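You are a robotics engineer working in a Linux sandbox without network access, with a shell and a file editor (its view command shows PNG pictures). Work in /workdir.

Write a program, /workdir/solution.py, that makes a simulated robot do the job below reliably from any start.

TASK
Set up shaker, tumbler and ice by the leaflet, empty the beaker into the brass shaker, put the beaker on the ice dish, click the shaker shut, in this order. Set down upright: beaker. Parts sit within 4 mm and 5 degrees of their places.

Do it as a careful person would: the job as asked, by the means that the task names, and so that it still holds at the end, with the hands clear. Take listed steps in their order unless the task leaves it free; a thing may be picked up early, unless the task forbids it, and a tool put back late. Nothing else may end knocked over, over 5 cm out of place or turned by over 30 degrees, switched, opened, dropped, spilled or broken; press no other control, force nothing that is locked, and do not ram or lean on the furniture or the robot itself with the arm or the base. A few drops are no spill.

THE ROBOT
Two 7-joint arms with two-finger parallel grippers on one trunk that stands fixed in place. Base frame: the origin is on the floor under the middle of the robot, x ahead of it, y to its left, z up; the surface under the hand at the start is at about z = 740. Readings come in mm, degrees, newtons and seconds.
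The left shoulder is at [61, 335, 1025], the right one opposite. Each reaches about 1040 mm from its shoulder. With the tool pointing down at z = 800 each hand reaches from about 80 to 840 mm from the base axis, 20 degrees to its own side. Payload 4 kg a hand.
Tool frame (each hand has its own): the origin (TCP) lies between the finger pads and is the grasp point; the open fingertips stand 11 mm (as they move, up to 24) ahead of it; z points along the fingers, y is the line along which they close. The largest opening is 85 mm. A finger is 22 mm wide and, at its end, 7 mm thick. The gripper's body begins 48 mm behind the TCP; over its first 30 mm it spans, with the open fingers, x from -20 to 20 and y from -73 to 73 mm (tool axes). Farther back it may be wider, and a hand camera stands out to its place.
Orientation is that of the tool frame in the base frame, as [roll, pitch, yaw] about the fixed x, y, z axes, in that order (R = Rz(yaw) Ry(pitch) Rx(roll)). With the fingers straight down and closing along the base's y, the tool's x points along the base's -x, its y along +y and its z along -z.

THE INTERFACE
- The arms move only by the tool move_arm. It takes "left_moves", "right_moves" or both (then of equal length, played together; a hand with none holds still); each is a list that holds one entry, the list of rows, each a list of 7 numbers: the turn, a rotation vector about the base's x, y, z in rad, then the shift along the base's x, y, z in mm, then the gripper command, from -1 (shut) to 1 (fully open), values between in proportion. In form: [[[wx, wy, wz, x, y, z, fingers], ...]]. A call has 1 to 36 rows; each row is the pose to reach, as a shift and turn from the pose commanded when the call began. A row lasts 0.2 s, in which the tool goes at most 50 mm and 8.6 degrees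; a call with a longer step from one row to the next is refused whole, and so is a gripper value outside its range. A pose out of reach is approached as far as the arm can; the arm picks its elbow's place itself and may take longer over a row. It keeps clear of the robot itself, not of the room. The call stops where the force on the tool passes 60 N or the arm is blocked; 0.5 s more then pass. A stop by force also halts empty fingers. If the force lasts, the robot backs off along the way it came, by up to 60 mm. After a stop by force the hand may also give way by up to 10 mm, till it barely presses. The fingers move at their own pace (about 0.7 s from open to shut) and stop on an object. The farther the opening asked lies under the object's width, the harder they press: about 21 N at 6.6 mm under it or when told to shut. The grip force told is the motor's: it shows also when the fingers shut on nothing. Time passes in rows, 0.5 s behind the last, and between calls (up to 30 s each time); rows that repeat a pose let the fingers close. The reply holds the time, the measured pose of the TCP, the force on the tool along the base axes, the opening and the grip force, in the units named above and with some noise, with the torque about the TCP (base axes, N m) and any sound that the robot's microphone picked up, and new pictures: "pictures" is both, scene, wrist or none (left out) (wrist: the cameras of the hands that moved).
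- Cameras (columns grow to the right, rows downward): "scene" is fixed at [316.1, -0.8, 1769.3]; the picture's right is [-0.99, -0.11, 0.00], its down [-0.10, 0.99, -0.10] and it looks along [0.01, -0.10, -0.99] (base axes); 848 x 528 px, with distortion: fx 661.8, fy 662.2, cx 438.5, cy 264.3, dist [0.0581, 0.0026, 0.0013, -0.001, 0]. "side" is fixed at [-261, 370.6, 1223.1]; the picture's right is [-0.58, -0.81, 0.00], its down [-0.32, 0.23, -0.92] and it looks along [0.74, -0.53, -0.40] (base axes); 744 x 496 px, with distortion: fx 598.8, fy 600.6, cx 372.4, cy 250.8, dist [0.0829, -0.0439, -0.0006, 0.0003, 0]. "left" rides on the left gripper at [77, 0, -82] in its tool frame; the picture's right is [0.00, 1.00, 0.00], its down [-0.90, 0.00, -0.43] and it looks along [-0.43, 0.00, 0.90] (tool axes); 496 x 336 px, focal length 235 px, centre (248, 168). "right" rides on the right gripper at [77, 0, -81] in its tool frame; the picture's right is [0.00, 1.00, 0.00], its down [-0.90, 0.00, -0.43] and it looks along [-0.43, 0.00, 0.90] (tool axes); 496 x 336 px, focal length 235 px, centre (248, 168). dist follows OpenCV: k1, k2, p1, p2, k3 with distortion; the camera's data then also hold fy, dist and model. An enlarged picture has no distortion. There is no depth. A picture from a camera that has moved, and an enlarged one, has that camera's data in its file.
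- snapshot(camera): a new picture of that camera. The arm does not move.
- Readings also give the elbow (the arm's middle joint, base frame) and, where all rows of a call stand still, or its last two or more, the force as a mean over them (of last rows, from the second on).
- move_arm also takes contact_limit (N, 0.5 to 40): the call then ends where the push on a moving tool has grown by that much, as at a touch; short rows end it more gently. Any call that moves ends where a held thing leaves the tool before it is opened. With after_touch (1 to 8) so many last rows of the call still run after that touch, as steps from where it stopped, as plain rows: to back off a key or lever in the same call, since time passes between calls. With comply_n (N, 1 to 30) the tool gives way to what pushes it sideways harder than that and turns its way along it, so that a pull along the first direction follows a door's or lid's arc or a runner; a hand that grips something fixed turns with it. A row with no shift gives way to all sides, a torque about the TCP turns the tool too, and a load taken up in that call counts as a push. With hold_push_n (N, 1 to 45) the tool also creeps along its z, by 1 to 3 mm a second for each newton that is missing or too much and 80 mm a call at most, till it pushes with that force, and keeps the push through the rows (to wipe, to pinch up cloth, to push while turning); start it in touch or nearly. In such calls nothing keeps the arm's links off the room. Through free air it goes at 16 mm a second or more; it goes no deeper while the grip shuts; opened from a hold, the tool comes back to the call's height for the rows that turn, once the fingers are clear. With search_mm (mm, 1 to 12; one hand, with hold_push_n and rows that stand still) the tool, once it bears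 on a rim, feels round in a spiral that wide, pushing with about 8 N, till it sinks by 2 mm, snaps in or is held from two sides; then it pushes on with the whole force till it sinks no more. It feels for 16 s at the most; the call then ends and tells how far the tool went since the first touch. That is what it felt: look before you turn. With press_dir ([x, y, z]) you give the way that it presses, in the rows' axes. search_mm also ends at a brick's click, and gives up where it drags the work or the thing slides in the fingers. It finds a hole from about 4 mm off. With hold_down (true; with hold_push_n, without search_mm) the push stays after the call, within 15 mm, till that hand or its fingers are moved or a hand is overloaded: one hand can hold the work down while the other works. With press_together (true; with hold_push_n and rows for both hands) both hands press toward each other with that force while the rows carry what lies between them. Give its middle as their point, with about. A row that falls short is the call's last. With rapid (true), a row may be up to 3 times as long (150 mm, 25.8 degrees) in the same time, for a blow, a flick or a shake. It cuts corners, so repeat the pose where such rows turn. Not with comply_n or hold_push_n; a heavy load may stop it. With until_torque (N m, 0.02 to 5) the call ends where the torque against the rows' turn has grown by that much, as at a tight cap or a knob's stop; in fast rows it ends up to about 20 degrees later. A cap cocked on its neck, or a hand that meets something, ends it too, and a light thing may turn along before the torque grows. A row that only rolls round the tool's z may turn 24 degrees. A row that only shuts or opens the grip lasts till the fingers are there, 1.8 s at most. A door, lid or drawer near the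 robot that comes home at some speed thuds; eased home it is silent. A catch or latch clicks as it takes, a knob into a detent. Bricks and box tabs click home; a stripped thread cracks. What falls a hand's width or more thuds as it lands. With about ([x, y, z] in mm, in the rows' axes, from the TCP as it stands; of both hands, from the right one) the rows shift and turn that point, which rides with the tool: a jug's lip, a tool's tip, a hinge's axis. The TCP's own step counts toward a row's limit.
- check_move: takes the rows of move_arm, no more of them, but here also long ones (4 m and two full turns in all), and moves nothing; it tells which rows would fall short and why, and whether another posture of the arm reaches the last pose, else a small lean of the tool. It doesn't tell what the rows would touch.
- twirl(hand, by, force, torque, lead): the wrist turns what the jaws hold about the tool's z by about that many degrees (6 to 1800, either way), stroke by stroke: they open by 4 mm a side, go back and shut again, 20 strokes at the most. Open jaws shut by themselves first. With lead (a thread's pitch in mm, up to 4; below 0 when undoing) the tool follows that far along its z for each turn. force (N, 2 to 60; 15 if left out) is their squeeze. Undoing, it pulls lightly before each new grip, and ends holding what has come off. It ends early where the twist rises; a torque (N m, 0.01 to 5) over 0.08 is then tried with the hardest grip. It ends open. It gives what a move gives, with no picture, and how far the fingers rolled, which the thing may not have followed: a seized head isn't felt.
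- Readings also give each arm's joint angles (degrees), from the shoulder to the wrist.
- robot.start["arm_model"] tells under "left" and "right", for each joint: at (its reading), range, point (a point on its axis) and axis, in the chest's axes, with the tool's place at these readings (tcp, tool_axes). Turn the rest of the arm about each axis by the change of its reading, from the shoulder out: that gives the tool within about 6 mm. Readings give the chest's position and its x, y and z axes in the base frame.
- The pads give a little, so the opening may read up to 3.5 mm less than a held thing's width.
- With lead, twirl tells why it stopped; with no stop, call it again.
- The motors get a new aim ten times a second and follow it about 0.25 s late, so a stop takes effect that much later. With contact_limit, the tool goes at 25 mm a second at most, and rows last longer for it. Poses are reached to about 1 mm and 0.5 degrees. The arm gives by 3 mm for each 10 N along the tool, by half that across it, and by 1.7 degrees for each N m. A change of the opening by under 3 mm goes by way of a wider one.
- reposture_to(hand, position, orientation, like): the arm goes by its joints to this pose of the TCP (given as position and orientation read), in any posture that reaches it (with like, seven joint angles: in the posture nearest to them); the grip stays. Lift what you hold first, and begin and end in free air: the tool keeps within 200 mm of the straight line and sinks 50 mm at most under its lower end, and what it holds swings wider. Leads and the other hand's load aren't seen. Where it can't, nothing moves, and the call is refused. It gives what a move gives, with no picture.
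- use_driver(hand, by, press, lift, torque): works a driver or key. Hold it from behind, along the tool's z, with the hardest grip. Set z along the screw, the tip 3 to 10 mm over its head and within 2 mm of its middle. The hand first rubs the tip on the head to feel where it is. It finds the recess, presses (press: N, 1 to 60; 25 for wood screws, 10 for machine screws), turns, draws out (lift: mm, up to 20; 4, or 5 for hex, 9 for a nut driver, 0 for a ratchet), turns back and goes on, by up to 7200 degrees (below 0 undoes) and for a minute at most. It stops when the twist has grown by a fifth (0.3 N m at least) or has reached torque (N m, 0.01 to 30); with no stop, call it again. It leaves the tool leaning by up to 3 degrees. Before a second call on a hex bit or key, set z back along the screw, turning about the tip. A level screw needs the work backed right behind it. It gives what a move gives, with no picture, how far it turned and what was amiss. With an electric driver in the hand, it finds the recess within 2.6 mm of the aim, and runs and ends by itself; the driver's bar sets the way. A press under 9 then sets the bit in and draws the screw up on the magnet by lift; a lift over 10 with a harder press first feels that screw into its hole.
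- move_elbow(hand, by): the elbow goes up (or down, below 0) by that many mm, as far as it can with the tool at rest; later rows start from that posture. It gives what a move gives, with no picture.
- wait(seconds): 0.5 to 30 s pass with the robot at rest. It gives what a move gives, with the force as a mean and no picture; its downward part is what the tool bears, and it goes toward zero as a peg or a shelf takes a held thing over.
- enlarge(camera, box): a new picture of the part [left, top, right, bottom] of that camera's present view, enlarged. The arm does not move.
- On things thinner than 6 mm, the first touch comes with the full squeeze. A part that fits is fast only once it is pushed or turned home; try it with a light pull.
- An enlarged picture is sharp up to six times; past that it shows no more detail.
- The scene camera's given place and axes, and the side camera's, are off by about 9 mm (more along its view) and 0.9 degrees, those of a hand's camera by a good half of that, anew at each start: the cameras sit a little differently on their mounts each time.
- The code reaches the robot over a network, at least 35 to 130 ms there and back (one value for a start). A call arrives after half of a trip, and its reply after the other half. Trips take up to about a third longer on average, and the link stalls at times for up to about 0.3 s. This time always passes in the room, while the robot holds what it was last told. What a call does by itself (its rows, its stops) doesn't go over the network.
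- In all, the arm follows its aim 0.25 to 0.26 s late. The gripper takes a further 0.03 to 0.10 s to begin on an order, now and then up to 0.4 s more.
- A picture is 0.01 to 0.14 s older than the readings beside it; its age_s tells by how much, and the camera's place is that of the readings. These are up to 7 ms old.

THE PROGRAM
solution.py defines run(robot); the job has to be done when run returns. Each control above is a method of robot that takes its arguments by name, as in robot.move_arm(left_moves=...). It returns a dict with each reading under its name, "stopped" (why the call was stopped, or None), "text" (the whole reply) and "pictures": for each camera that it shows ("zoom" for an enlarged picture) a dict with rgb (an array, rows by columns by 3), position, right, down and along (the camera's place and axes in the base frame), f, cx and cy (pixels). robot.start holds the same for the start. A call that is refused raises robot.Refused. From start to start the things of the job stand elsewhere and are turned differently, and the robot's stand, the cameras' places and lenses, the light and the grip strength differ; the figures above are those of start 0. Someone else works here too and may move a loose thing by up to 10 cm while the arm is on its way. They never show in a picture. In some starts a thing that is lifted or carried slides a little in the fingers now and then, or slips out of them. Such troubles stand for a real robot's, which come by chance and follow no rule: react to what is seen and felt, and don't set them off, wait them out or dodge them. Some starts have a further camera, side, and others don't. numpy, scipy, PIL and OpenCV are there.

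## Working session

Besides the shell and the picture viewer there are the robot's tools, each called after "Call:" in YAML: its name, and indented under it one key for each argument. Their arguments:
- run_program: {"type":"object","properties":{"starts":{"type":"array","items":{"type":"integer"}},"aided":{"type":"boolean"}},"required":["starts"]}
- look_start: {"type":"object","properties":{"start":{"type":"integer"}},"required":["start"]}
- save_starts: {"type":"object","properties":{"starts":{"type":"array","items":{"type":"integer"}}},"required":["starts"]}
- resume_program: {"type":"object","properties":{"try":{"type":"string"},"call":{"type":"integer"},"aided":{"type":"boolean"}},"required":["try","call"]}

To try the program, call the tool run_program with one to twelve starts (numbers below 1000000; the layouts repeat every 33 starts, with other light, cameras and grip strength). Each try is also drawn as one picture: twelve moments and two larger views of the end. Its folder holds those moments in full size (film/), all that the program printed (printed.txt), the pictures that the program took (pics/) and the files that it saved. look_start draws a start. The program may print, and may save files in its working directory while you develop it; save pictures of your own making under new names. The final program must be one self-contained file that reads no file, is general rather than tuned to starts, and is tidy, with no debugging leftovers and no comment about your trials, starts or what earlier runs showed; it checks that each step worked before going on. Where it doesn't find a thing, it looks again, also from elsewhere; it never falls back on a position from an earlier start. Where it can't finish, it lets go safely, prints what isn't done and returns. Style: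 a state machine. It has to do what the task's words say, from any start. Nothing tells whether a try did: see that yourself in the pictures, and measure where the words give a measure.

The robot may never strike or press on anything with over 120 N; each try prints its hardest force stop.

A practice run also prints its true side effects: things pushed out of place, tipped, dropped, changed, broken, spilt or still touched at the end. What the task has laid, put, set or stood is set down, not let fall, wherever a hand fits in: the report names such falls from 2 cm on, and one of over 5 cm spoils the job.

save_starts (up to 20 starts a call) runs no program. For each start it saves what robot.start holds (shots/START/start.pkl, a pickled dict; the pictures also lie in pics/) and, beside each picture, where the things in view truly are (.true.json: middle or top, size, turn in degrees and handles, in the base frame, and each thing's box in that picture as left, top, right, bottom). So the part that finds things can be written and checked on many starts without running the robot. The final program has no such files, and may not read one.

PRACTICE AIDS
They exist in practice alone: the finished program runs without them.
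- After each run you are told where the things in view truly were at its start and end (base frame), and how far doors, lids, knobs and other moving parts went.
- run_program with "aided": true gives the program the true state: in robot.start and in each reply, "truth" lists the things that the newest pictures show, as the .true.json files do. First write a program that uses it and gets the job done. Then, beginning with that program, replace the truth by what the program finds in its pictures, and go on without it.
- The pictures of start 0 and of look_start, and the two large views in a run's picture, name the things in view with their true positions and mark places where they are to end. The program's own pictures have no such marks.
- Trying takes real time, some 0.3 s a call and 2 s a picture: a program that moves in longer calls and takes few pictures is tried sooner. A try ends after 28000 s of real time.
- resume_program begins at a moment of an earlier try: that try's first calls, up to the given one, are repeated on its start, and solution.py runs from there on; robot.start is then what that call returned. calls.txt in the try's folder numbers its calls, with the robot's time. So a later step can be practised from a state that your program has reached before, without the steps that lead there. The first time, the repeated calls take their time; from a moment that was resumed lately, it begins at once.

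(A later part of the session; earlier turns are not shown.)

```bash
cd /workdir && cat src/70_job.py
```

```text
# ---------------------------------------------------------------- the job

class Step:
    """Putting a thing of some kind on or in a base; steps of one stage may be done in any order.

    The seat is where its foot belongs in the base's frame, and rim how far above that the foot may catch.
    The fingertips go at most depth below a vessel's rim. A part that clicks home is pushed with up to push.
    A stacked cube glances off the lower one unless it is held quite level.
    """

    def __init__(self, stage, words, kind, base, seat, rim, depth=None, push=0.0, stacked=False):
        self.stage, self.words, self.kind, self.base, self.seat = stage, words, kind, base, Pose(seat)
        self.rim, self.depth, self.push, self.stacked = rim, depth, push, stacked
        self.with_dish = "dish" in (kind, base)


STEPS = (
    Step(1, "the shaker in the large well", "shaker", "stand", [Stand.WELLS["shaker"][0], 0, Stand.FLOOR], 12),
    Step(1, "the tumbler in the small well", "tumbler", "stand", [Stand.WELLS["tumbler"][0], 0, Stand.FLOOR], 12),
    Step(2, "the first cube in the shaker", "cube", "shaker", [0, 0, 3.5], 63, depth=35),
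    Step(3, "the second cube in the shaker", "cube", "shaker", [0, 0, 40.5], 63, depth=35, stacked=True),
    Step(4, "the third cube in the tumbler", "cube", "tumbler", [0, 0, 8], 25, depth=0),
    Step(5, "the ice dish lying level", "dish", "board", [0, 0, 0], 5),
    Step(6, "the beaker emptied into the shaker and stood on the dish", "beaker", "dish", [0, 0, Dish.FLOOR], 5),
    Step(7, "the strainer in the shaker", "strainer", "shaker", [0, 0, 110.5], 8),
    Step(8, "the lid clicked on", "lid", "shaker", [0, 0, 109], 9, push=19),
    Step(9, "the cap clicked on", "cap", "lid", [0, 0, 40], 18, push=13),
)
CUBES = ("cube 1", "cube 2", "cube 3")
NAMES = ("leaflet", "dish", "shaker", "beaker", "lid", "strainer", "tumbler", "cap") + CUBES
TRIES = 8
ICE_PLAY = 9.0
FINGER_REACH = 70.0

# By how much a held thing stands farther out towards the camera than its outline makes it seem.
SEEN_SHORT = {"cube": 0.7, "strainer": 0.4, "lid": 0.7}

# Where to try after landing on a rim, as distance and direction from the hand's heading.
NUDGES = [size * level(a) for size, a in [(0, 0), *product((1.6, 3.2), (0, 180)), *product((1.6, 3), (60, 240, 120, 300)),
                                          (4.8, 0), (4.8, 180)]]

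# Viewpoints are (heading, lean, distance). Those over the table come after a place,
# given from the stand and out to the hand's own side.
OVER_THE_TABLE = (((20, 310), 80, 15, 390), ((-50, 220), 0, 0, 390), ((100, 260), 0, 25, 400))
OVER_IT_AGAIN = (((-90, 340), 30, 10, 340), ((130, 340), 60, 25, 340), ((130, 110), -20, 25, 340), ((-90, 110), -40, 20, 340))
ROUND_THE_STAND = ((-80, 42, 300), (0, 32, 300), (80, 15, 300))
ROUND_A_PLACE = ((70, 0, 280), (0, 35, 280), (-70, 30, 280))
FROM_ABOVE = ((0, 11.3, 240),)
FROM_TWO_SIDES = ((40, 32, 230), (-40, 32, 230))


def level_gap(a, b):
    return float(np.linalg.norm((a - b)[:2]))


class Job:
    """The state machine: each state is a method that returns the next state."""

    def __init__(self, robot):
        self.link, self.scene = Link(robot), Scene()
        self.left, self.right = (Hand(self.link, side, self.scene) for side in HANDS)
        self.hand = self.right
        self.steps, self.placed = list(STEPS), []
        self.views, self.region, self.last_seen = [], None, None
        self.tries = self.looks = self.misses = self.slides = self.clicks_before = 0
        self.name = self.grip = self.target = self.yaw = self.origin = None
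        self.setting_aside = self.seated = False

    def run(self):
        state = self.survey
        while state:
            try:
                state = state()
            except (Trouble, self.link.robot.Refused) as trouble:
                last_resort = {self.give_up: self.finish, self.finish: None}
                state = last_resort.get(state, self.retry(trouble, self.recover))

    def retry(self, why, state):
        """That state, as long as there are tries left for the step."""
        print(f"Trouble: {why}")
        self.tries += 1
        return state if self.tries < TRIES else self.give_up

    @property
    def step(self):
        return self.steps[0]

    @property
    def clicked(self):
        return self.step.push > 0 and self.link.clicks > self.clicks_before

    def use(self, hand):
        """Makes it the working hand, with the other one out of its way."""
        (self.right if hand is self.left else self.left).park()
        self.hand = hand
        return hand

    def nearer_hand(self, point):
        return self.use(self.left if point[1] > self.scene["stand"].pose.p[1] else self.right)

    # finding the things

    def set_stand(self, pose):
        """The board and the wall go by the stand; till all things are found, room is left for them round it."""
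        wall = self.left.arm.wall = self.right.arm.wall = pose.p[1] - Wall.FROM_STAND
        poses = {"stand": pose, "board": pose.at_height(TABLE), "unseen": pose.at_height(TABLE),
                 "wall": Pose([0, wall - SHAPES["wall"].half[1], 0])}
        self.scene.things.update((kind, Thing(kind, poses[kind])) for kind in poses)

    def over_the_table(self, hand, viewpoints):
        views, middle = [], self.scene["stand"].pose.p
        for (ahead, out), heading, lean, distance in viewpoints:
            hand.look_from(middle + [ahead, out * hand.arm.sign, 10], heading * hand.arm.sign, lean, distance)
            views.append(hand.view(hand.wide_picture(), 7))
        return views

    def survey(self):
        """Looks over the table with each hand, and sets each hand's camera right by the stand."""
        known, self.views = self.views + [self.left.first_view, self.right.first_view], []
        self.set_stand(max((guess_stand([view]) for view in known), key=lambda guess: guess[0])[1])
        self.scene.things["leaflet"] = Thing("leaflet", Pose(self.scene["board"].pose.p + [200, 0, 0]))
        for hand in (self.right, self.left):
            self.use(hand)
            views = self.over_the_table(hand, OVER_THE_TABLE)
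            views += hand.look_round(self.scene["stand"].centre, ROUND_THE_STAND)
            self.views += views
            self.set_stand(hand.calibrate(views, self.scene["stand"].pose))
        del self.scene.things["leaflet"]
        self.region = (self.scene["stand"].pose.p + [50, 0, 0], np.array([290, 480]))
        return self.take_stock

    def take_stock(self):
        """Finds in the newest views whatever is missing."""
        things, search = self.scene.things, Search(self.views, *self.region)
        things.pop("unseen", None)
        missing = [name for name in NAMES if name not in things]
        for kind in dict.fromkeys(map(kind_of, missing)):
            names = [name for name in missing if kind_of(name) == kind]
            if kind == "cube" and "dish" in things and self.looks == 0:
                search = Search(self.views, things["dish"].centre, 200)
            lost = self.name in names and self.last_seen is not None
            hints = [self.last_seen, Pose(self.last_seen.p), self.origin or self.last_seen] if lost else []
            found = search.find(kind, self.scene.others(), hints)
            if lost and kind not in ("cube", "dish") and level_gap(self.last_seen.p, self.target.pose.p) < 60:
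                found = sorted(found + [self.seen_at_target(self.views)], key=lambda thing: -thing.score)
            sure = (0.15 if kind == "leaflet" else 0.36) * (1 - 0.08 * self.looks)
            things.update((name, thing) for name, thing in zip(names, found) if thing.score > sure)
        if any(name not in things for name in NAMES):
            return self.look_again
        self.looks, self.last_seen = 0, None
        return self.choose if self.target else self.examine_ice

    def seen_at_target(self, views):
        """The thing in hand as it may lie on its target, out of true."""
        kind = kind_of(self.name)
        pose, hiding = self.target.pose.shifted(5 * UP), opaque(self.scene.others(self.name, *self.placed))
        for reach in (14, 4):
            pose, score = fit_pose(SHAPES[kind], pose, views, reach, hiding)
        seen = Thing(kind, pose)
        seen.score = score * looks_right(seen, views)
        return seen

    def look_again(self):
        """Takes new views: first round the place where a lost thing was, then over the whole table."""
        self.looks += 1
        if self.looks > 4:
            print("Not found:", ", ".join(name for name in NAMES if name not in self.scene.things))
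            return self.give_up
        self.set_stand(self.scene["stand"].pose)
        if self.last_seen is not None and self.looks == 1:
            place = np.append(self.last_seen.p[:2], np.clip(self.last_seen.p[2], TABLE + 25, TABLE + 80))
            self.views, self.region = self.nearer_hand(place).look_round(place, ROUND_A_PLACE), (place, 190)
            self.forget_what_has_moved(place)
            return self.take_stock
        viewpoints = OVER_THE_TABLE if self.looks == 3 else OVER_IT_AGAIN
        for hand in (self.hand, self.right if self.hand is self.left else self.left):
            self.views = self.views[-9:] + self.over_the_table(self.use(hand), viewpoints)
        self.region = (self.scene["stand"].pose.p + [50, 0, 0], np.array([290, 540]))
        return self.take_stock

    def forget_what_has_moved(self, place):
        """What has moved one thing may have moved its neighbours."""
        for name in self.loose("leaflet"):
            thing = self.scene[name]
            if level_gap(thing.centre, place) < 130:
                seen = fit_resting(thing.kind, thing.pose, self.views, 4, self.scene.others(name, "unseen"))
                if seen.score < 0.55 * min(thing.score, 0.6):
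                    del self.scene.things[name]

    def examine_ice(self):
        """The clear cubes get a closer look."""
        centres = np.array([self.scene[name].centre for name in CUBES])
        middle = centres.mean(0)
        radius = np.linalg.norm(centres - middle, axis=1).max() + 30
        views = self.nearer_hand(middle).look_round(middle, ROUND_A_PLACE, radius) + self.views
        for name in CUBES:
            self.scene.things[name] = fit_resting("cube", self.scene[name].pose, views, 7, self.scene.others(name))
        return self.choose

    def loose(self, *but):
        """The names of the things that are on the table and not yet at their places."""
        return [name for name in NAMES if name in self.scene.things and name not in (*self.placed, *but)]

    def lose(self, pose):
        """Goes to look for the thing in hand, round the pose where it last was."""
        self.scene.things.pop(self.name, None)
        self.last_seen, self.seated = pose, False
        return self.look_again

    # one step: choose, approach, grasp, (pour,) carry, let down, (press,) release, check, (push home)

    def target_for(self, step):
        base = self.scene[step.base]
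        if step.depth is None:
            return Target(base.pose @ step.seat, step.rim)
        inside = [name for name in self.placed if name in CUBES]
        return Target(base.pose @ step.seat, step.rim, base.pose.p[2] + base.shape.height - step.depth, [step.base] + inside)

    def choose_grip(self, names, *targets):
        """Chooses one of the things, the hand, the grip and the target; after a failure, chance has a say in it."""
        per_degree = 0.6 if self.step.stacked else -0.4
        ways = [(cost + 0.5 * (hand is not self.hand) + per_degree * self.scene[name].pose.tilt, name, hand, *way)
                for name, hand in product(names, (self.left, self.right))
                for cost, *way in hand.ways_to_take(name, self.scene[name], targets)]
        chance = np.random.default_rng(self.tries).uniform(0, 1.5 * max(0, self.tries - 1), len(ways))
        for k in np.argsort([way[0] for way in ways] + chance)[:30]:
            _, name, hand, grip, target = ways[k]
            if not self.to_be_poured(name) or hand.could_pour(grip):
                self.name, self.grip, self.target = name, grip, target
                self.use(hand).hold = hold_for(self.scene[name])
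                return True
        return False

    def to_be_poured(self, name):
        return name == "beaker" and self.scene.beaker_full and not self.setting_aside

    def choose(self):
        """Chooses the next step, and how to take its thing."""
        if not self.steps:
            return self.finish
        self.name, self.setting_aside, self.seated = None, False, False
        if self.step.kind == "dish":
            return self.choose_for_dish
        for step in [step for step in self.steps if step.stage == self.step.stage]:
            self.steps.insert(0, self.steps.pop(self.steps.index(step)))
            self.target = self.target_for(step)
            names = [name for name in self.loose() if kind_of(name) == step.kind]
            if has_fallen(self.scene[names[0]]):
                return self.retry(f"the {step.kind} has fallen over", self.set_upright)
            if self.choose_grip(names, self.target):
                return self.approach
        return self.retry(f"there is no room to handle the {self.step.kind}", self.make_room)

    def choose_for_dish(self):
        """The dish stays where it is if it lies firmly; if not, it gets a new look and is shifted a little."""
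        self.name, dish = "dish", self.scene["dish"].pose
        firm = dish.tilt < 3 and stays_level(SHAPES["dish"], dish, self.scene.others("dish"), 12)
        place = None if firm or self.tries > 4 else self.scene.free_place("dish", dish)
        self.target, self.seated = Target(place or dish), place is None
        if place is None:
            return self.check
        if self.tries and self.choose_grip(["dish"], self.target):
            return self.approach
        return self.retry("the dish does not lie firmly", self.make_room if self.tries else self.lose(dish))

    def set_upright(self):
        """Stands a fallen thing up at a free place; if no grip does that, it is first laid so that one will."""
        name, self.setting_aside = self.step.kind, True
        place = self.scene.free_place(name, self.scene[name].pose)
        if place is None:
            return self.make_room
        if self.choose_grip([name], Target(place)):
            return self.approach
        laid = [Thing(name, Pose(place.p, tilted(HALF_WAY_TILTS[name], a))) for a in range(0, 360, 45)]
        laid = [Thing(name, grounded(thing, self.scene.others()).shifted(3 * UP)) for thing in laid]
        handy = [thing for thing in laid
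                 if any(hand.ways_to_take(name, thing, [Target(place)]) for hand in (self.left, self.right))]
        return self.approach if self.choose_grip([name], *(Target(thing.pose) for thing in handy or laid)) else self.make_room

    def make_room(self):
        """Sets aside the loose thing that is nearest to the step's thing or to its target; failing that, the thing itself."""
< truncated lines 284-288 >
...gaps.get) + [own]:
            pose = self.scene[name].pose
            place = self.scene.free_place(name, pose)
            if place and (place.gap(pose)[0] > 10 or pose.tilt > 6) and self.choose_grip([name], Target(place)):
                return self.approach
        self.name = own
        return self.lose(self.scene[own].pose)

    def approach(self):
        """Goes over the thing, then nearer, and makes sure each time that it is still there."""
        hand, thing = self.hand, self.scene[self.name]
        hand.arm.opening = hand.hold.opening
        hover = backed_off(thing.pose @ self.grip)
        overhead = raised(hover, thing.centre[2] + thing.size + 35)
        stages = (overhead, hover) if overhead.p[2] > hover.p[2] + 10 and effort(hand.arm, [overhead])[0] < 15 else (hover,)
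        for go, pose in zip((hand.travel, hand.move), stages):
            go(pose)
            seen = hand.recognise(thing, self.scene.others(self.name))
            if seen.score < 0.28:
                return self.retry(f"the {self.name} is not where it was", self.lose(thing.pose))
        self.scene.things[self.name] = seen
        return self.choose if seen.pose.gap(thing.pose)[0] > 5 else self.grasp

    def grasp(self):
        """Closes the hand on the thing and lifts it; for the dish's low rim, the depth is found by touch."""
        hand, arm, thing = self.hand, self.hand.arm, self.scene[self.name]
        pick = arm.allowing_for_sag(thing.pose @ self.grip)
        hand.move(backed_off(pick, STAND_OFF - 12), speed=60)
        if hand.move(pick, contact_limit=3) and arm.pose.gap(pick)[0] > 3:
            raise Trouble(f"the hand met something on the way to the {self.name}")
        if thing.kind == "dish":
            hand.move(backed_off(arm.aim, -10), speed=8, contact_limit=2)
            hand.move(backed_off(arm.pose, 2.5))
        arm.set_fingers(0)
        if abs(arm.width - hand.hold.width) > 5:
            raise Trouble(f"the fingers do not hold the {self.name} as they should")
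        self.origin, self.misses = self.scene.things.pop(self.name).pose, 0
        hand.held = Thing(thing.kind, between_pads(arm.pose.inverse() @ thing.pose, self.grip.inverse()))
        if hand.move(arm.aim.shifted(25 * UP), contact_limit=14):
            self.target, self.setting_aside, self.seated = Target(self.origin), True, True
            hand.move(pick, contact_limit=3)
            raise Trouble(f"the {self.name} is stuck")
        return self.pour if self.to_be_poured(self.name) else self.carry

    def pour(self):
        hand, arm, shaker = self.hand, self.hand.arm, self.scene["shaker"]
        self.measure_held()
        for choice in hand.ways_to_pour(hand.held, arm.aim, arm.joints)[:15]:
            way = pouring_way(shaker, hand.held, *choice)
            if arm.reaches(crossing(raised(arm.aim, way[0].p[2]), way[0], 4) + way):
                break
        else:
            raise Trouble("there is no way to pour from this grip")
        hand.travel(way[0])
        self.measure_held()
        way = pouring_way(shaker, hand.held, *choice)
        if not arm.reaches(way):
            raise Trouble("the arm cannot pour from here")
        try:
            hand.move(*way[:len(TIPS_BEFORE)], speed=80, spin=15, gently=True)
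            stopped = arm.play(pouring_way(shaker, hand.held, *choice, TIPS_POURING)) or arm.play(way[-1:] * 10)
            if stopped:
                raise Trouble(stopped)
        finally:
            reached = int(np.argmin([arm.pose.gap(pose)[1] for pose in way]))
            hand.move(*way[reached::-1], speed=120, spin=25, gently=True)
        if holds_drink(hand.look_at_held(), hand.held):
            raise Trouble("there is still drink in the beaker")
        self.scene.beaker_full = False
        return self.carry

    def setting_pose(self):
        return self.target.tool(self.hand.held.pose @ about_z(self.yaw), self.hand.hold.width)

    def measure_held(self):
        """Looks how the thing sits in the fingers; one that is not seen there is good only for setting aside."""
        view = self.hand.look_at_held()
        if not self.hand.held.score and not self.setting_aside:
            raise Trouble(f"the {self.name} does not sit in the fingers as it should")
        return view

    def carry(self):
        """Brings the thing over its target, and measures both from there."""
        hand, step, things = self.hand, self.step, self.scene.things
        self.measure_held()
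        self.yaw = hand.yaw_to_set_down(self.target)
        hand.travel(self.setting_pose().shifted(self.target.lift * UP))
        self.measure_held()
        if self.setting_aside or step.base == "board":
            return self.let_down
        base = things[step.base]
        if step.base != "dish":
            mouth = self.target.pose.at_height(base.pose.p[2] + 0.8 * base.shape.height)
            things[step.base] = hand.look_past_held(base, mouth.p)
            self.target = self.target_for(step)
        elif self.tries < 2 and not hand.is_over(base):
            del things["dish"]
            raise Trouble("the dish is not where it was")
        return self.let_down

    def let_down(self):
        """Lowers the thing till it touches; where it lands on a rim, it tries again a little to one side."""
        hand, arm, target = self.hand, self.hand.arm, self.target
        place = self.setting_pose()
        nudge = NUDGES[self.misses] - [SEEN_SHORT.get(hand.held.kind, 0), 0, 0]
        place = place.shifted(turn(UP, heading_of(place)) @ nudge)
        last = ((6, 25), (0, 10)) if target.entered else ((-8, 6), (-40, 12))
        for height, speed in ((target.rim + 13, 25), (target.rim + 4, 15), *last):
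            if hand.move(arm.allowing_for_sag(place).shifted(height * UP), speed=speed, spin=10, contact_limit=2.5):
                break
        above = arm.pose.p[2] - place.p[2]
        if above < (15 if target.entered else 5.5) or self.misses and (self.setting_aside or self.step.with_dish):
            self.seated = True
            return self.press if self.step.push and not self.setting_aside else self.release
        self.misses += 1
        if target.entered or self.misses == len(NUDGES):
            raise Trouble(f"the {self.name} catches on something above its place")
        hand.move(arm.aim.shifted(12 * UP), speed=40, rest=1)
        self.measure_held()
        return self.let_down

    def press(self):
        """Pushes the held part down till it clicks."""
        hand, arm = self.hand, self.hand.arm
        if not self.clicked:
            hand.move(arm.aim.shifted(-18 * UP), speed=5, contact_limit=self.step.push)
            hand.move(arm.pose)
        return self.release

    def release(self):
        hand, arm, target = self.hand, self.hand.arm, self.target
        kind, hand.held = hand.held.kind, None
        self.scene.things[self.name] = Thing(kind, target.pose)
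        arm.set_fingers(hand.hold.width + 5 if target.entered else hand.hold.opening)
        hand.move(backed_off(arm.aim), speed=70, rest=1)
        return self.lose(target.pose) if self.setting_aside else self.check

    def check(self):
        """Looks whether the thing is at its place."""
        hand, target = self.hand, self.target
        thing = self.scene.things[self.name] = Thing(self.step.kind, target.pose)
        hand.arm.opening = FULL_OPENING
        if target.entered:
            return self.check_ice
        views = hand.look_round(thing.centre, FROM_TWO_SIDES, 125 if self.step.with_dish else thing.size + 10)
        hiding = opaque(self.scene.others(self.name, *self.placed))
        flat, score = fit_pose(thing.shape, target.pose, views, 5, hiding, LEVEL)
        free = fit_pose(thing.shape, flat, views, 3, hiding)[0]
        there = score > 0.25 and flat.gap(target.pose)[0] < 4 and angle_between(free.axis, target.pose.axis) < 5
        if there:
            thing.pose, thing.score = flat, score
        if there and self.step.with_dish and self.tries < TRIES - 2:
            there = self.measure_dish(views) and level_gap(thing.pose.p, self.scene["dish"].pose.p) < 3.2
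        if not there and not self.clicked:
            return self.retry(f"the {self.name} is not at its place", self.lose(target.pose))
        return self.push_home if self.step.push and not self.clicked else self.next_step

    def measure_dish(self, views):
        """Gives whether the views show the dish about where it was; if not, it has to be found anew."""
        dish = self.scene["dish"]
        guesses, hiding = [dish.pose @ Pose([x, 0, 0]) for x in range(-100, 101, 10)], opaque(self.scene.others())
        dish.pose, score = best_fit(fit_pose(dish.shape, guess, views, 5, hiding, LEVEL) for guess in guesses)
        if score < 0.22:
            del self.scene.things["dish"]
        return "dish" in self.scene.things

    def check_ice(self):
        """Looks down into the vessel and measures the cube against its rim."""
        cube, vessel = self.scene[self.name], self.scene[self.step.base]
        mouth = vessel.pose(vessel.shape.height * UP)
        views = self.hand.look_round(cube.centre, FROM_ABOVE, cube.size + 10)
        guesses = [cube.pose @ Pose([x, y, 0], turn(UP, yaw))
                   for x, y, yaw in product(range(-10, 11, 5), range(-10, 11, 5), range(-36, 37, 18))]
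        pose, score = best_fit(fit_pose(CubeFromAbove(37, 37, 37), guess, views, 4, freedom=LEVEL) for guess in guesses)
        if score < 0.33:
            return self.retry(f"the {self.name} is not at its place", self.lose(cube.pose))
        wide = self.hand.close_view(mouth, vessel.shape.radius + 8)
        rim, rim_score = fit_pose(CLOSE_SHAPES[vessel.kind], vessel.pose, [wide], 4, freedom=LEVEL_UNTURNED)
        cube.pose = pose.shifted((vessel.pose.p - rim.p) * (rim_score > 0.33))
        return self.centre_ice if mouth[2] - cube.centre[2] < FINGER_REACH else self.next_step

    def centre_ice(self):
        """Slides the vessel's cubes to its axis by the upper one; a skewed pair is first squared up at the wall."""
        hand, arm, middle = self.hand, self.hand.arm, self.target.pose.p
        upper = self.scene[self.name]
        lower = next(self.scene[name] for name in self.placed if name in CUBES) if self.step.stacked else upper
        low, high = ((cube.pose.p - middle) * [1, 1, 0] for cube in (lower, upper))
        if max(np.linalg.norm(low), np.linalg.norm(high)) < 2.6 or self.slides == 2:
            return self.next_step
        self.slides += 1
        skewed = np.linalg.norm(high - low) > 3.5
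        side = max((level(lower.pose.yaw + a) for a in range(0, 360, 90)), key=lambda side: side @ (low - high))
        ends = [ICE_PLAY * side, np.zeros(3)] if skewed else [(high - low) / 2]
        arm.opening = 0
        top = Pose(middle + high / 3 + (upper.shape.height + fingertip(0)) * UP, tool_axes(heading_of(arm.aim)))
        hand.travel(top.shifted(70 * UP))
        hand.move(arm.allowing_for_sag(top).shifted(6 * UP), contact_limit=3)
        hand.move(arm.aim.shifted(-10 * UP), speed=5, contact_limit=2)
        start = arm.pose.p - high
        for end in ends:
            arm.move(arm.aim.shifted((start + end - arm.pose.p) * [1, 1, 0]), speed=5, hold_push_n=2.5)
        lower.pose = lower.pose.shifted(-low if skewed else ends[0] - high)
        hand.move(arm.aim.shifted(8 * UP), speed=15)
        hand.move(arm.aim.shifted(70 * UP), speed=70)
        return self.check

    def push_home(self):
        """Presses on the part's top with the fingertips."""
        hand, arm, thing = self.hand, self.hand.arm, self.scene[self.name]
        arm.opening = 32 if thing.kind == "lid" else 12
        top = Pose(thing.pose.p + (thing.shape.height + fingertip(arm.opening)) * UP, tool_axes(arm.outward(thing.centre)))
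        hand.travel(top.shifted(30 * UP))
        hand.move(arm.allowing_for_sag(top).shifted(-16 * UP), speed=6, contact_limit=32)
        arm.move(top.shifted(50 * UP), speed=70)
        return self.check if self.clicked else self.retry(f"the {self.name} does not click", self.lose(thing.pose))

    def next_step(self):
        print("Done:", self.steps.pop(0).words)
        self.placed.append(self.name)
        self.name, self.origin, self.clicks_before = None, None, self.link.clicks
        self.tries = self.slides = 0
        return self.choose

    # when something went wrong, and the end

    def recover(self):
        """Gets the hand clear, and goes on from wherever the thing is now."""
        hand, arm = self.hand, self.hand.arm
        if self.region is None:
            return self.survey
        if hand.holds:
            if self.seated:
                return self.release
            arm.move(raised(arm.aim, min(arm.aim.p[2] + 40, TABLE + 240)), speed=60)
            return self.set_aside
        if hand.held:
            self.scene.things[self.name], hand.held = Thing(hand.held.kind, arm.pose @ hand.held.pose), None
        if arm.opening < 1 and arm.width > 3:
            arm.set_fingers(arm.width + 16)
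        if arm.pose.p[2] < TABLE + 200:
            arm.move(backed_off(arm.aim), speed=70)
        arm.opening = FULL_OPENING
        if self.name not in self.scene.things:
            return self.look_again
        thing = self.scene[self.name]
        in_vessel = self.target.entered and level_gap(thing.centre, self.target.pose.p) < 25
        return self.check if (self.seated or in_vessel or self.clicked) and not self.setting_aside else self.lose(thing.pose)

    def set_aside(self):
        """Heads for a free, level place, to take the thing anew from there."""
        place = self.scene.free_place(self.name, self.origin, 150, 30)
        self.target, self.setting_aside, self.misses = Target(place or self.origin), True, 0
        return self.carry

    def give_up(self):
        """Sets down what is held, at a free place or else right below, and lets go."""
        hand, arm = self.hand, self.hand.arm
        try:
            if hand.holds and not self.seated:
                for state in (self.set_aside, self.carry, self.let_down):
                    state()
        except (Trouble, self.link.robot.Refused) as trouble:
            print(f"Trouble: {trouble}")
        if hand.holds and not self.seated:
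            arm.move(arm.aim.at_height(TABLE), speed=25, contact_limit=4)
        if arm.opening < 1:
            hand.held = None
            arm.set_fingers(arm.width + 16)
            arm.move(backed_off(arm.aim), speed=70)
        return self.finish

    def finish(self):
        for hand in (self.hand, self.left, self.right):
            try:
                hand.park()
            except (Trouble, self.link.robot.Refused):
                hand.arm.move(raised(hand.arm.aim, TABLE + 300))
        print("Not done: " + "; ".join(step.words for step in self.steps) if self.steps else "The job is done.")


def run(robot):
    Job(robot).run()
```

```bash
cd /workdir && cat src/50_plan.py src/60_hand.py
```

```text
# ---------------------------------------------------------------- planning

class Hold:
    """How a kind of thing is held: the opening on approach, the width held, and the grips.

    A grip is the hand's lean from above towards the side, the TCP's height over the thing's foot,
    how far the TCP stays short of the thing's axis, and what that grip costs. A rim is pinched to one side.
    """

    def __init__(self, opening, width, yaws, grips, sides=(0,)):
        self.opening, self.width, self.yaws = opening, width, np.arange(0, 360, yaws)
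        self.grips = [(Pose(UP * height, tool_axes(0, lean)) @ Pose([0, side, -short]), cost)
                      for (lean, height, short, cost), side in product(grips, sides)]


HOLDS = {
    "shaker": Hold(85, 76, 15, [(70, 62, 4, 0), (80, 60, 0, 0.7), (60, 76, 7, 1), (85, 66, 0, 1.2), (90, 72, 0, 2)]),
    "tumbler": Hold(85, 65, 15, [(0, 47, 0, 0), (20, 50, 0, 1), (-12, 48, 0, 1), (40, 48, 0, 2.5), (68, 48, 0, 4)]),
    "cube": Hold(52, 37, 90, [(0, 47, 0, 0)]),
    "dish": Hold(85, 78, 180, [(0, 18.5, 0, 0), (25, 21, 0, 1), (-15, 20, 0, 1)]),
    "beaker": Hold(85, 56, 15, [(65, 62, 0, 0), (78, 64, 0, 0.7), (52, 68, 0, 1)]),
    "strainer": Hold(36, 16, 15, [(0, 35, 0, 0), (18, 22, 15, 1.5), (-15, 22, 15, 1.5)]),
    "lid": Hold(62, 40, 15, [(0, 62, 0, 0), (18, 50, 14, 1.5), (-15, 50, 14, 1.5)]),
    "cap": Hold(66, 46.5, 15, [(0, 27, 0, 0), (0, 32, 0, 1), (18, 16, 14, 1.5), (-15, 16, 14, 1.5)]),
}
# Grips that turn a thing by a quarter turn or more: the hand comes in leaning one way, and leaves leaning the other.
RIGHTING_HOLDS = {
    "tumbler": Hold(85, 64, 15, [(55, 42, 6, 0), (-35, 42, 6, 0)]),
    "strainer": Hold(85, 81, 15, [(-96, 8, 6, 0), (116, 8, 6, 0), (-86, 8, 6, 0), (106, 8, 6, 0)]),
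    "lid": Hold(62, 40, 15, [(-55, 56, 14, 0), (-65, 55, 14, 0), (70, 55, 14, 0), (80, 54, 14, 0)]),
    "cap": Hold(66, 46.5, 15, [(55, 17.5, 13, 0), (-35, 17, 13, 0), (-125, 6.5, 13, 0), (145, 6.5, 13, 0)]),
}
LID_BY_ITS_RIM = Hold(26, 5, 15, [(180, -14, 0, 0)], sides=(42, -42))
HALF_WAY_TILTS = {"tumbler": 87, "strainer": 61, "lid": 117, "cap": 90}
STAND_OFF = 70.0


def has_fallen(thing):
    return thing.kind in RIGHTING_HOLDS and thing.pose.tilt > 60


def hold_for(thing):
    if thing.kind == "lid" and thing.pose.tilt > 150:
        return LID_BY_ITS_RIM
    return (RIGHTING_HOLDS if has_fallen(thing) else HOLDS)[thing.kind]


def about_z(yaw):
    return Pose(R=turn(UP, yaw))


def backed_off(tool, distance=STAND_OFF):
    return tool @ Pose(-distance * UP)


def between_pads(pose, meant):
    """A thing's pose in the tool frame once the pads have centred it and squared it up as it was meant to be."""
    sway = np.degrees(rotvec(pose.R @ meant.R.T)[1])
    return Pose([pose.p[0], meant.p[1], pose.p[2]], turn([0, 1, 0], sway) @ meant.R)


class Body:
    """The hand at some opening, with the thing it holds, whose pose is in the tool frame."""

    FAR = 70.0

    def __init__(self, opening, held=None):
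        self.centres, self.radii = hand_body(opening)
        if held:
            skin = held.pose(held.shape.skin())
            self.centres, self.radii = np.vstack([self.centres, skin]), np.append(self.radii, np.zeros(len(skin)))

    def gaps(self, poses, things):
        """For each pose the gap to the table and to each of the things."""
        points = np.array([pose(self.centres) for pose in poses])
        gaps = [(points[..., 2] - self.radii).min(1) - TABLE]
        for thing in things:
            near = np.linalg.norm(points - thing.centre, axis=-1) - self.radii < thing.size + self.FAR
            distance = np.full(near.shape, np.inf)
            distance[near] = thing.distance(points[near])
            gaps.append((distance - self.radii).min(1))
        return np.minimum(np.transpose(gaps), self.FAR)

    def crowding(self, poses, things):
        """For each pose a cost that grows as the hand gets nearer to things, and is endless where it touches."""
        gaps = self.gaps(poses, things)
        return np.where(gaps.min(1) < 1, np.inf, (40 / (np.maximum(gaps, 0) + 2) ** 1.5).sum(1))


def strain(arm, poses, postures, margins):
    """A cost for postures near a joint's end, wound up, drawn in, or reaching over to the other side."""
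    wrists = np.array([backed_off(pose, WRIST).p for pose in poses])
    wound = (((postures - Kinematics.EASY) / [250, 150, 120, 150, 120, 150, 130]) ** 2).sum(1)
    drawn_in = np.clip((8 - postures[:, 1]) / 10, 0, 1)
    across = np.maximum(0, -arm.sign * wrists[:, 1]) / 120
    at_trunk = (wrists[:, 0] < 200) & (np.abs(wrists[:, 1]) < 260)
    return np.where((margins < 4) | at_trunk, np.inf, (np.maximum(0, 28 - margins) / 10) ** 2 + wound + drawn_in + across)


def effort(arm, poses):
    return strain(arm, poses, *arm.kinematics.easy_postures(poses))


def heading_of(tool):
    return azimuth_of(tool.R[:, 1]) + 90


def crossing(start, end, count, long_way=False):
    """Poses on the line from start to end, turning about the vertical the short or the long way round."""
    spin = wrap(heading_of(end) - heading_of(start))
    spin -= np.copysign(360, spin) * long_way
    unspun = Pose(end.p, turn(UP, -spin) @ end.R)
    between = [(part, start.towards(unspun, part)) for part in np.linspace(0, 1, count)]
    return [Pose(pose.p, turn(UP, spin * part) @ pose.R) for part, pose in between]


def raised(pose, height):
    return pose.at_height(max(height, pose.p[2]))


def route(body, start, end, things, long_way, room):
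    """The lowest way from start to end that goes up, over and down and leaves that much room to the things."""
    count = int(max(start.gap(end)[0] / 20, 30 if long_way else start.gap(end)[1] / 10)) + 2
    for height in np.arange(end.p[2], max(end.p[2] + 1, 1160), 20):
        ends = raised(start, height), raised(end, height)
        if body.gaps(crossing(*ends, count, long_way), things).min() > room:
            return crossing(*ends, 9, long_way) + [end]
    return None


# The beaker's tips: up to just before the drink flows, and then one for each row. The flow starts briskly,
# as a trickle would run down the outer wall, and goes on slowly, as a gush would shift the ice.
TIPS_BEFORE = (0, 12, 24)
TIPS_POURING = (26, 30, 36, 42, 48, 53.5, 57.5, 60, *np.linspace(62, 92, 23), 95, 99, 104, 110, 115)
TIPS = TIPS_BEFORE + (36, 48, 60, 69, 75, 81, 87, 94, 102, 110, 115)
LIP_INSET = 25.0


def pouring_way(shaker, held, yaw, direction, gap, tips=TIPS):
    """Tool poses that tip the held beaker in a direction, its lip over the shaker and its wall a gap off the rim."""
    ahead, beaker = level(direction), held.shape
    mouth = shaker.pose(UP * shaker.shape.height)
    way = []
    for tip in tips:
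        t = np.radians(max(tip, 1))
        over = np.clip((gap + LIP_INSET * np.cos(t)) / np.sin(t), gap, beaker.height + 25)
        lip = mouth + (LIP_INSET - shaker.shape.radius) * ahead + over * UP
        upright = Pose(lip - beaker.radius * ahead - beaker.height * UP, turn(UP, yaw))
        way.append(upright.turned(tilted(tip, direction), lip) @ held.pose.inverse())
    return way


def kind_of(name):
    return name.split()[0]


class Scene:
    """The things on the table, by name, where they were last seen."""

    def __init__(self):
        self.things, self.beaker_full = {}, True

    def __getitem__(self, name):
        return self.things[name]

    def others(self, *names):
        return [thing for name, thing in self.things.items() if name not in names]

    def free_place(self, name, near, within=240, room=55):
        """The nearest level place that leaves that much room round the thing; the dish is only shifted a little."""
        within, room = (42, 4) if name == "dish" else (within, room)
        stand, shape = self["stand"].pose, SHAPES[kind_of(name)]
        loose, skin = self.others(name, "board"), shape.skin()
        shifts = [np.array([x, y, 0.0]) for x, y in product(range(-within, within + 1, 6), repeat=2)]
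        for shift in sorted((a for a in shifts if np.linalg.norm(a) <= within), key=np.linalg.norm):
            pose = Pose(near.p + shift, turn(UP, near.yaw))
            pose = pose.at_height(ground(pose.p, [self["board"]])[0])
            in_reach = (np.abs(stand.local(pose.p)[:2]) < (420, 160)).all()
            nearby = (other for other in loose if np.linalg.norm(other.centre - pose.p) < other.size + 2 * shape.radius + room)
            if in_reach and all(other.distance(pose(skin)).min() > room for other in nearby):
                if stays_level(shape, pose, self.others(name), 16):
                    return pose
        return None


# ---------------------------------------------------------------- a hand with its camera

class Hand:
    """Moves clear of the scene's things, looks at them, and plans how to take them and set them down."""

    def __init__(self, link, side, scene):
        self.arm, self.scene = Arm(link, side), scene
        self.mount = Pose()
        self.first_view = self.view(link.robot.start["pictures"][side], 7)
        self.camera = self.arm.pose.inverse() @ self.first_view.told
        self.hold, self.held, self.parked, self.tangled = None, None, False, False

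    # moving

    @property
    def body(self):
        return Body(self.hold.width if self.held else self.arm.opening, self.held)

    @property
    def holds(self):
        return self.held is not None and self.arm.width > self.hold.width - 9

    def move(self, *way, **options):
        """Moves; gives whether a touch that was asked for ended the move. Any other stop is trouble."""
        stopped = self.arm.move(*way, **options)
        if self.held and not self.holds:
            raise Trouble(f"the {self.held.kind} slipped out of the fingers")
        if stopped and not ("contact_limit" in options and "force" in stopped):
            self.tangled = True
            raise Trouble(stopped)
        return bool(stopped)

    def way_to(self, goal, slack=np.inf, room=22):
        """A clear way that the arm can follow, to end within slack of its easiest posture; or None."""
        kinematics, fits = self.arm.kinematics, []
        easy = kinematics.easy_postures([goal])[0][0]
        for long_way in (False, True):
            way = route(self.body, self.arm.aim, goal, self.scene.others(), long_way, room)
            if way:
                (posture,), (margin,) = kinematics.follow(self.arm.joints, [way])
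                off = np.abs(posture - easy)
                off[[0, 2]] *= min(1, abs(posture[1]) / 20)
                if margin > 2 and off.max() < slack:
                    fits.append((off.max() + 60 * long_way, way))
        return next((way for _, way in sorted(fits, key=lambda fit: fit[0]) if self.arm.reaches(way)), None)

    def aloft(self, azimuth, heading):
        """A pose with the fingers down, high above the things, off the wall and at an easy distance from the shoulder."""
        arm = self.arm
        x, y, _ = arm.kinematics.shoulder + 420 * level(arm.sign * np.clip(arm.sign * azimuth, -45, 70))
        return Pose([x, max(y, arm.wall + 170), TABLE + 305], tool_axes(heading))

    def untangle(self, goal):
        """Goes by the joints, high above the things, into the posture that suits the goal."""
        arm, kinematics = self.arm, self.arm.kinematics
        here, there = (self.aloft(arm.outward(backed_off(pose, WRIST).p), heading_of(pose)) for pose in (arm.aim, goal))
        arm.move(raised(arm.aim, TABLE + 230), here)
        if arm.pose.p[2] < TABLE + 270:
            arm.move(raised(arm.aim, TABLE + 305))
        if arm.pose.p[2] < TABLE + 240 and self.body.gaps(crossing(arm.aim, here, 20), self.scene.others()).min() > 8:
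            arm.move(here)
        if arm.pose.p[2] < TABLE + 240:
            raise Trouble("the arm cannot rise")
        like = kinematics.follow(kinematics.easy_postures([goal])[0], [[there]])[0]
        place, axes = kinematics.forward(like)[:2]
        if not arm.reposture(Pose(place[0], axes[0]), like[0]):
            for pose in (here, there):
                arm.reposture(pose, kinematics.easy_postures([pose])[0][0])
        self.tangled = False

    def travel(self, goal):
        """Goes to a pose over the things; the beaker is kept upright, and carried gently while it is full."""
        beaker = self.held is not None and self.held.kind == "beaker"
        full = beaker and self.scene.beaker_full
        way = self.way_to(goal) if beaker else None if self.tangled else self.way_to(goal, 75)
        self.parked = False
        if way is None and not full:
            self.untangle(goal)
            way = self.way_to(goal)
        way = way or self.way_to(goal, room=8)
        if way is None:
            raise Trouble("there is no clear way")
        self.move(*way, **({"speed": 110, "spin": 25} if full else {}), gently=self.held is not None, rest=1)

    def park(self):
        if not self.parked:
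            self.travel(self.aloft(42 * self.arm.sign, 42 * self.arm.sign))
            self.parked = True

    # looking

    def view(self, picture, margin=2.5):
        view = View(picture, self.mount)
        view.hidden = finger_mask(view, self.arm.pose, self.arm.width, margin)
        return view

    def enlarged(self, left, top, width, height):
        box = [int(left), int(top), int(left + width), int(top + height)]
        return self.arm.link.call("enlarge", camera=self.arm.side, box=box)["pictures"]["zoom"]

    def wide_picture(self):
        """All that the camera sees, put together from four enlarged quarters."""
        height, width = np.array(self.first_view.rgb.shape[:2]) // 2
        tiles = [[self.enlarged(x, y, width, height) for x in (0, width)] for y in (0, height)]
        return dict(tiles[0][0], rgb=np.vstack([np.hstack([tile["rgb"] for tile in row]) for row in tiles]))

    def close_view(self, point, radius):
        """An enlarged view of the ball round a point."""
        lens, full = self.first_view, np.array(self.first_view.rgb.shape[1::-1], float)
        seen = (self.arm.pose @ self.camera @ self.mount).local(point)
        depth = max(seen[2], 40)
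        size = full * np.clip(2 * lens.f * radius / depth / full[1], 0.2, 1)
        corner = np.clip(lens.centre + lens.f * seen[:2] / depth - size / 2, 0, full - size)
        return self.view(self.enlarged(*corner, *size))

    def look_from(self, target, heading, lean, distance):
        """Brings the camera as near to that viewpoint as is comfortable."""
        choices = []
        for more_lean, farther, turned in product((0, -8, 8, 16, -16, 28), (0, -40, 40, 90), (0, -25, 25, -60, 60)):
            R = tool_axes(heading + turned, lean + more_lean)
            eye = target - (distance + farther) * R @ unit([-0.2, 0, 1])
            choices.append((abs(more_lean) / 8 + abs(farther) / 64 + abs(turned) / 24, Pose(eye - R @ self.camera.p, R)))
        costs, poses = zip(*choices)
        tight = self.body.gaps(poses, self.scene.others()).min(1) < 25
        costs = np.array(costs) + np.where(tight, np.inf, 0.5 * effort(self.arm, poses))
        if not np.isfinite(costs.min()):
            raise Trouble("there is no place to look from")
        self.travel(poses[int(costs.argmin())])

    def look_round(self, target, viewpoints, radius=None):
        """Views of a place from (heading, lean, distance), with headings counted from the arm's own way out.

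        A viewpoint that cannot be reached is left out, as long as there is another one.
        """
        views = []
        for k, (heading, lean, distance) in enumerate(viewpoints):
            try:
                self.look_from(target, self.arm.outward(target) + heading * self.arm.sign, lean, distance)
            except Trouble:
                if not views and k == len(viewpoints) - 1:
                    raise
            else:
                views.append(self.close_view(target, radius) if radius else self.view(self.wide_picture(), 7))
        return views

    def calibrate(self, views, rough):
        """Sets the camera's mount right by views of the stand; gives the stand's pose."""
        fits = []
        for pose, yaw in product((guess_stand(views)[1], rough), (0, 180)):
            self.mount.p, self.mount.R = np.zeros(3), np.eye(3)
            fits.append((*fit_mount(SHAPES["stand"], pose @ about_z(yaw), views), self.mount.p, self.mount.R))
        pose, score, self.mount.p, self.mount.R = best_fit(fits)
        if score < 0.4:
            raise Trouble("the stand is not seen well")
        return pose

    def recognise(self, thing, others):
        """The thing as seen from here, with a low score if it is no longer about where it was."""
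        views = [self.close_view(thing.centre, min(thing.size, 100) + 14)]
        seen = Thing(thing.kind, *fit_pose(thing.shape, thing.pose, views, 5, opaque(others), LEVEL))
        seen.score *= 1 if thing.shape.clear or thing.shape.by_warmth else looks_right(seen, views)
        return seen

    def fit_held(self, view, sway):
        """The held thing where the view shows it; it may have slid on the pads, and swayed by some degrees."""
        held, fits = self.held, [Thing(self.held.kind, self.held.pose, 0.0)]
        down = unit(-self.arm.pose.R[2] * [1, 0, 1])
        pads = np.array([(x, 0, fingertip(self.arm.width) - z) for x in (-10, 0, 10) for z in range(0, 40, 5)])
        for sunk, aside in product(range(-6, 31, 6), range(-12, 13, 6)):
            guess = held.pose.shifted(sunk * down + aside * np.cross(down, [0, 1, 0]))
            fit = Thing(held.kind, *fit_pose(CLOSE_SHAPES[held.kind], guess, [view], 5, freedom=[4, 2, 4, 0.01, sway, 0.01]))
            if fit.distance(pads).min() < 0:
                fits.append(fit)
        return max(fits, key=lambda fit: fit.score - 0.0015 * np.linalg.norm(fit.centre - held.centre))

    def look_at_held(self):
        """Measures how the thing sits in the fingers; gives the view, whose camera is in the tool frame.

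        The pads keep a cube square. Reflections hide a small sway of the tumbler, so only a plain one is believed.
        """
        held, tool = self.held, self.arm.pose
        view = self.close_view(tool(held.centre), held.size + 8)
        view.told = tool.inverse() @ view.told
        seen = self.fit_held(view, 0.01 if held.kind == "cube" else 5)
        if held.kind == "tumbler":
            steady = self.fit_held(view, 0.01)
            seen = seen if seen.pose.gap(held.pose)[1] > 4.5 and seen.score > steady.score + 0.04 else steady
        self.held = seen if seen.score > 0.33 else Thing(held.kind, held.pose, 0.0)
        return view

    def look_past_held(self, base, spot):
        """The base that the held thing is over, as this hand sees it round the spot."""
        views = [self.close_view(spot, min(base.shape.radius, 90) + 12)]
        hiding = opaque([Thing(self.held.kind, self.arm.pose @ self.held.pose)])
        seen = Thing(base.kind, *fit_pose(base.shape, base.pose, views, 4, hiding, LEVEL_UNTURNED))
        return seen if seen.score > 0.33 and seen.pose.gap(base.pose)[0] < 4 else Thing(base.kind, base.pose, seen.score)

    def is_over(self, dish):
        """Whether the dish shows grey through the held beaker and round it."""
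        view = self.close_view(dish.centre, 100)
        floor = dish.pose([(x, y, Dish.FLOOR) for x, y in product(range(-80, 81, 8), range(-28, 29, 7))])
        shown = view.colours(floor)[0]
        return not shown.any() or grey_share(floor[shown], [view], 0.14) > 0.17

    # planning

    def rate(self, poses, hold, things, lift):
        """The cost of opening or closing the hand at each pose, and of coming and going there."""
        wide, shut = Body(hold.opening), Body(hold.width)
        costs = wide.crowding(poses, things) + shut.crowding(poses, things)
        for distance in (0.4 * STAND_OFF, STAND_OFF):
            costs += wide.crowding([backed_off(pose, distance) for pose in poses], things) / 2
        for stage in (poses, [backed_off(pose) for pose in poses], [pose.shifted(lift * UP) for pose in poses]):
            free = np.flatnonzero(np.isfinite(costs))
            if len(free):
                costs[free] += effort(self.arm, [stage[k] for k in free]) / 3
        return costs

    def ways_to_take(self, name, thing, targets):
        """Ways to bring the thing of that name to one of the targets, as (cost, grip in the thing's frame, target)."""
        hold, ways = hold_for(thing), []
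        for grip, cost in hold.grips:
            grips = [about_z(yaw) @ grip for yaw in hold.yaws]
            picks = [thing.pose @ grip for grip in grips]
            taking = self.rate(picks, hold, self.scene.others(name), 70)
            for target in targets if np.isfinite(taking).any() else ():
                places = [target.tool(grip.inverse(), hold.width) for grip in grips]
                setting = self.rate(places, hold, self.scene.others(name, *target.entered), target.lift)
                for pick, grip, first in zip(picks, grips, taking):
                    turns = np.array([pick.gap(place)[1] for place in places]) / 120
                    ways.append((cost + first + (setting + turns).min(), grip, target))
        return [way for way in ways if np.isfinite(way[0])]

    def yaw_to_set_down(self, target):
        """How the held thing is best turned about its axis when it is set down at the target."""
        hold, slack = self.hold, 10 if self.held.kind == "dish" else 4
        places = [target.tool(self.held.pose @ about_z(yaw), hold.width).shifted(slack * UP) for yaw in hold.yaws]
        costs = self.rate(places, hold, self.scene.others(*target.entered), target.lift)
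        costs += np.array([self.arm.aim.gap(place)[1] for place in places]) / 120
        if not np.isfinite(costs.min()):
            raise Trouble(f"there is no room to set the {self.held.kind} down")
        return hold.yaws[int(costs.argmin())]

    def ways_to_pour(self, held, start, joints):
        """Ways to pour a beaker held like that into the shaker, as the arguments of pouring_way, the easiest first."""
        shaker, bare, choices = self.scene["shaker"], Body(HOLDS["beaker"].width), []
        own = heading_of(held.pose.inverse())
        for aside in (0, -30, 30, -55, 55, -75, 75, -90, 90):
            clear = (gap for gap in range(14, 48, 4)
                     if bare.gaps(pouring_way(shaker, held, -own, aside, gap), [shaker]).min() > 8)
            choices += [(heading - own, heading + aside, gap) for gap in islice(clear, 1) for heading in range(0, 360, 15)]
        ways = [pouring_way(shaker, held, *choice) for choice in choices]
        costs = np.array([gap / 8 + start.gap(way[0])[1] / 90 for (_, _, gap), way in zip(choices, ways)])
        start = raised(start, ways[0][0].p[2])
        postures, margins = self.arm.kinematics.follow(joints, [crossing(start, way[0], 4) + way for way in ways])
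        costs += strain(self.arm, [way[-1] for way in ways], postures, margins)
        laden, others = Body(HOLDS["beaker"].width, held), self.scene.others("shaker", "beaker")
        for k in np.flatnonzero(np.isfinite(costs)):
            gap = laden.gaps(ways[k], others).min()
            costs[k] += 20 / gap if gap > 7 else np.inf
        return [choices[k] for k in np.argsort(costs) if np.isfinite(costs[k])]

    def could_pour(self, grip):
        pick = self.scene["beaker"].pose @ grip
        joints = self.arm.kinematics.easy_postures([pick])[0][0]
        return len(self.ways_to_pour(Thing("beaker", grip.inverse()), pick, joints)) > 2


class Target:
    """Where a thing is to be set down, and how far above that its foot may meet a rim.

    A cube is let go where the fingertips get no deeper into the vessel, at the height deepest.
    """

    def __init__(self, pose, rim=5.0, deepest=-np.inf, entered=()):
        self.pose, self.rim, self.deepest, self.entered = pose, rim, deepest, entered
        self.lift = rim + 40

    def tool(self, held, width):
        """The tool's pose at letting go of a thing that has the pose held in the tool frame."""
        return raised(self.pose @ held.inverse(), self.deepest + fingertip(width))
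```

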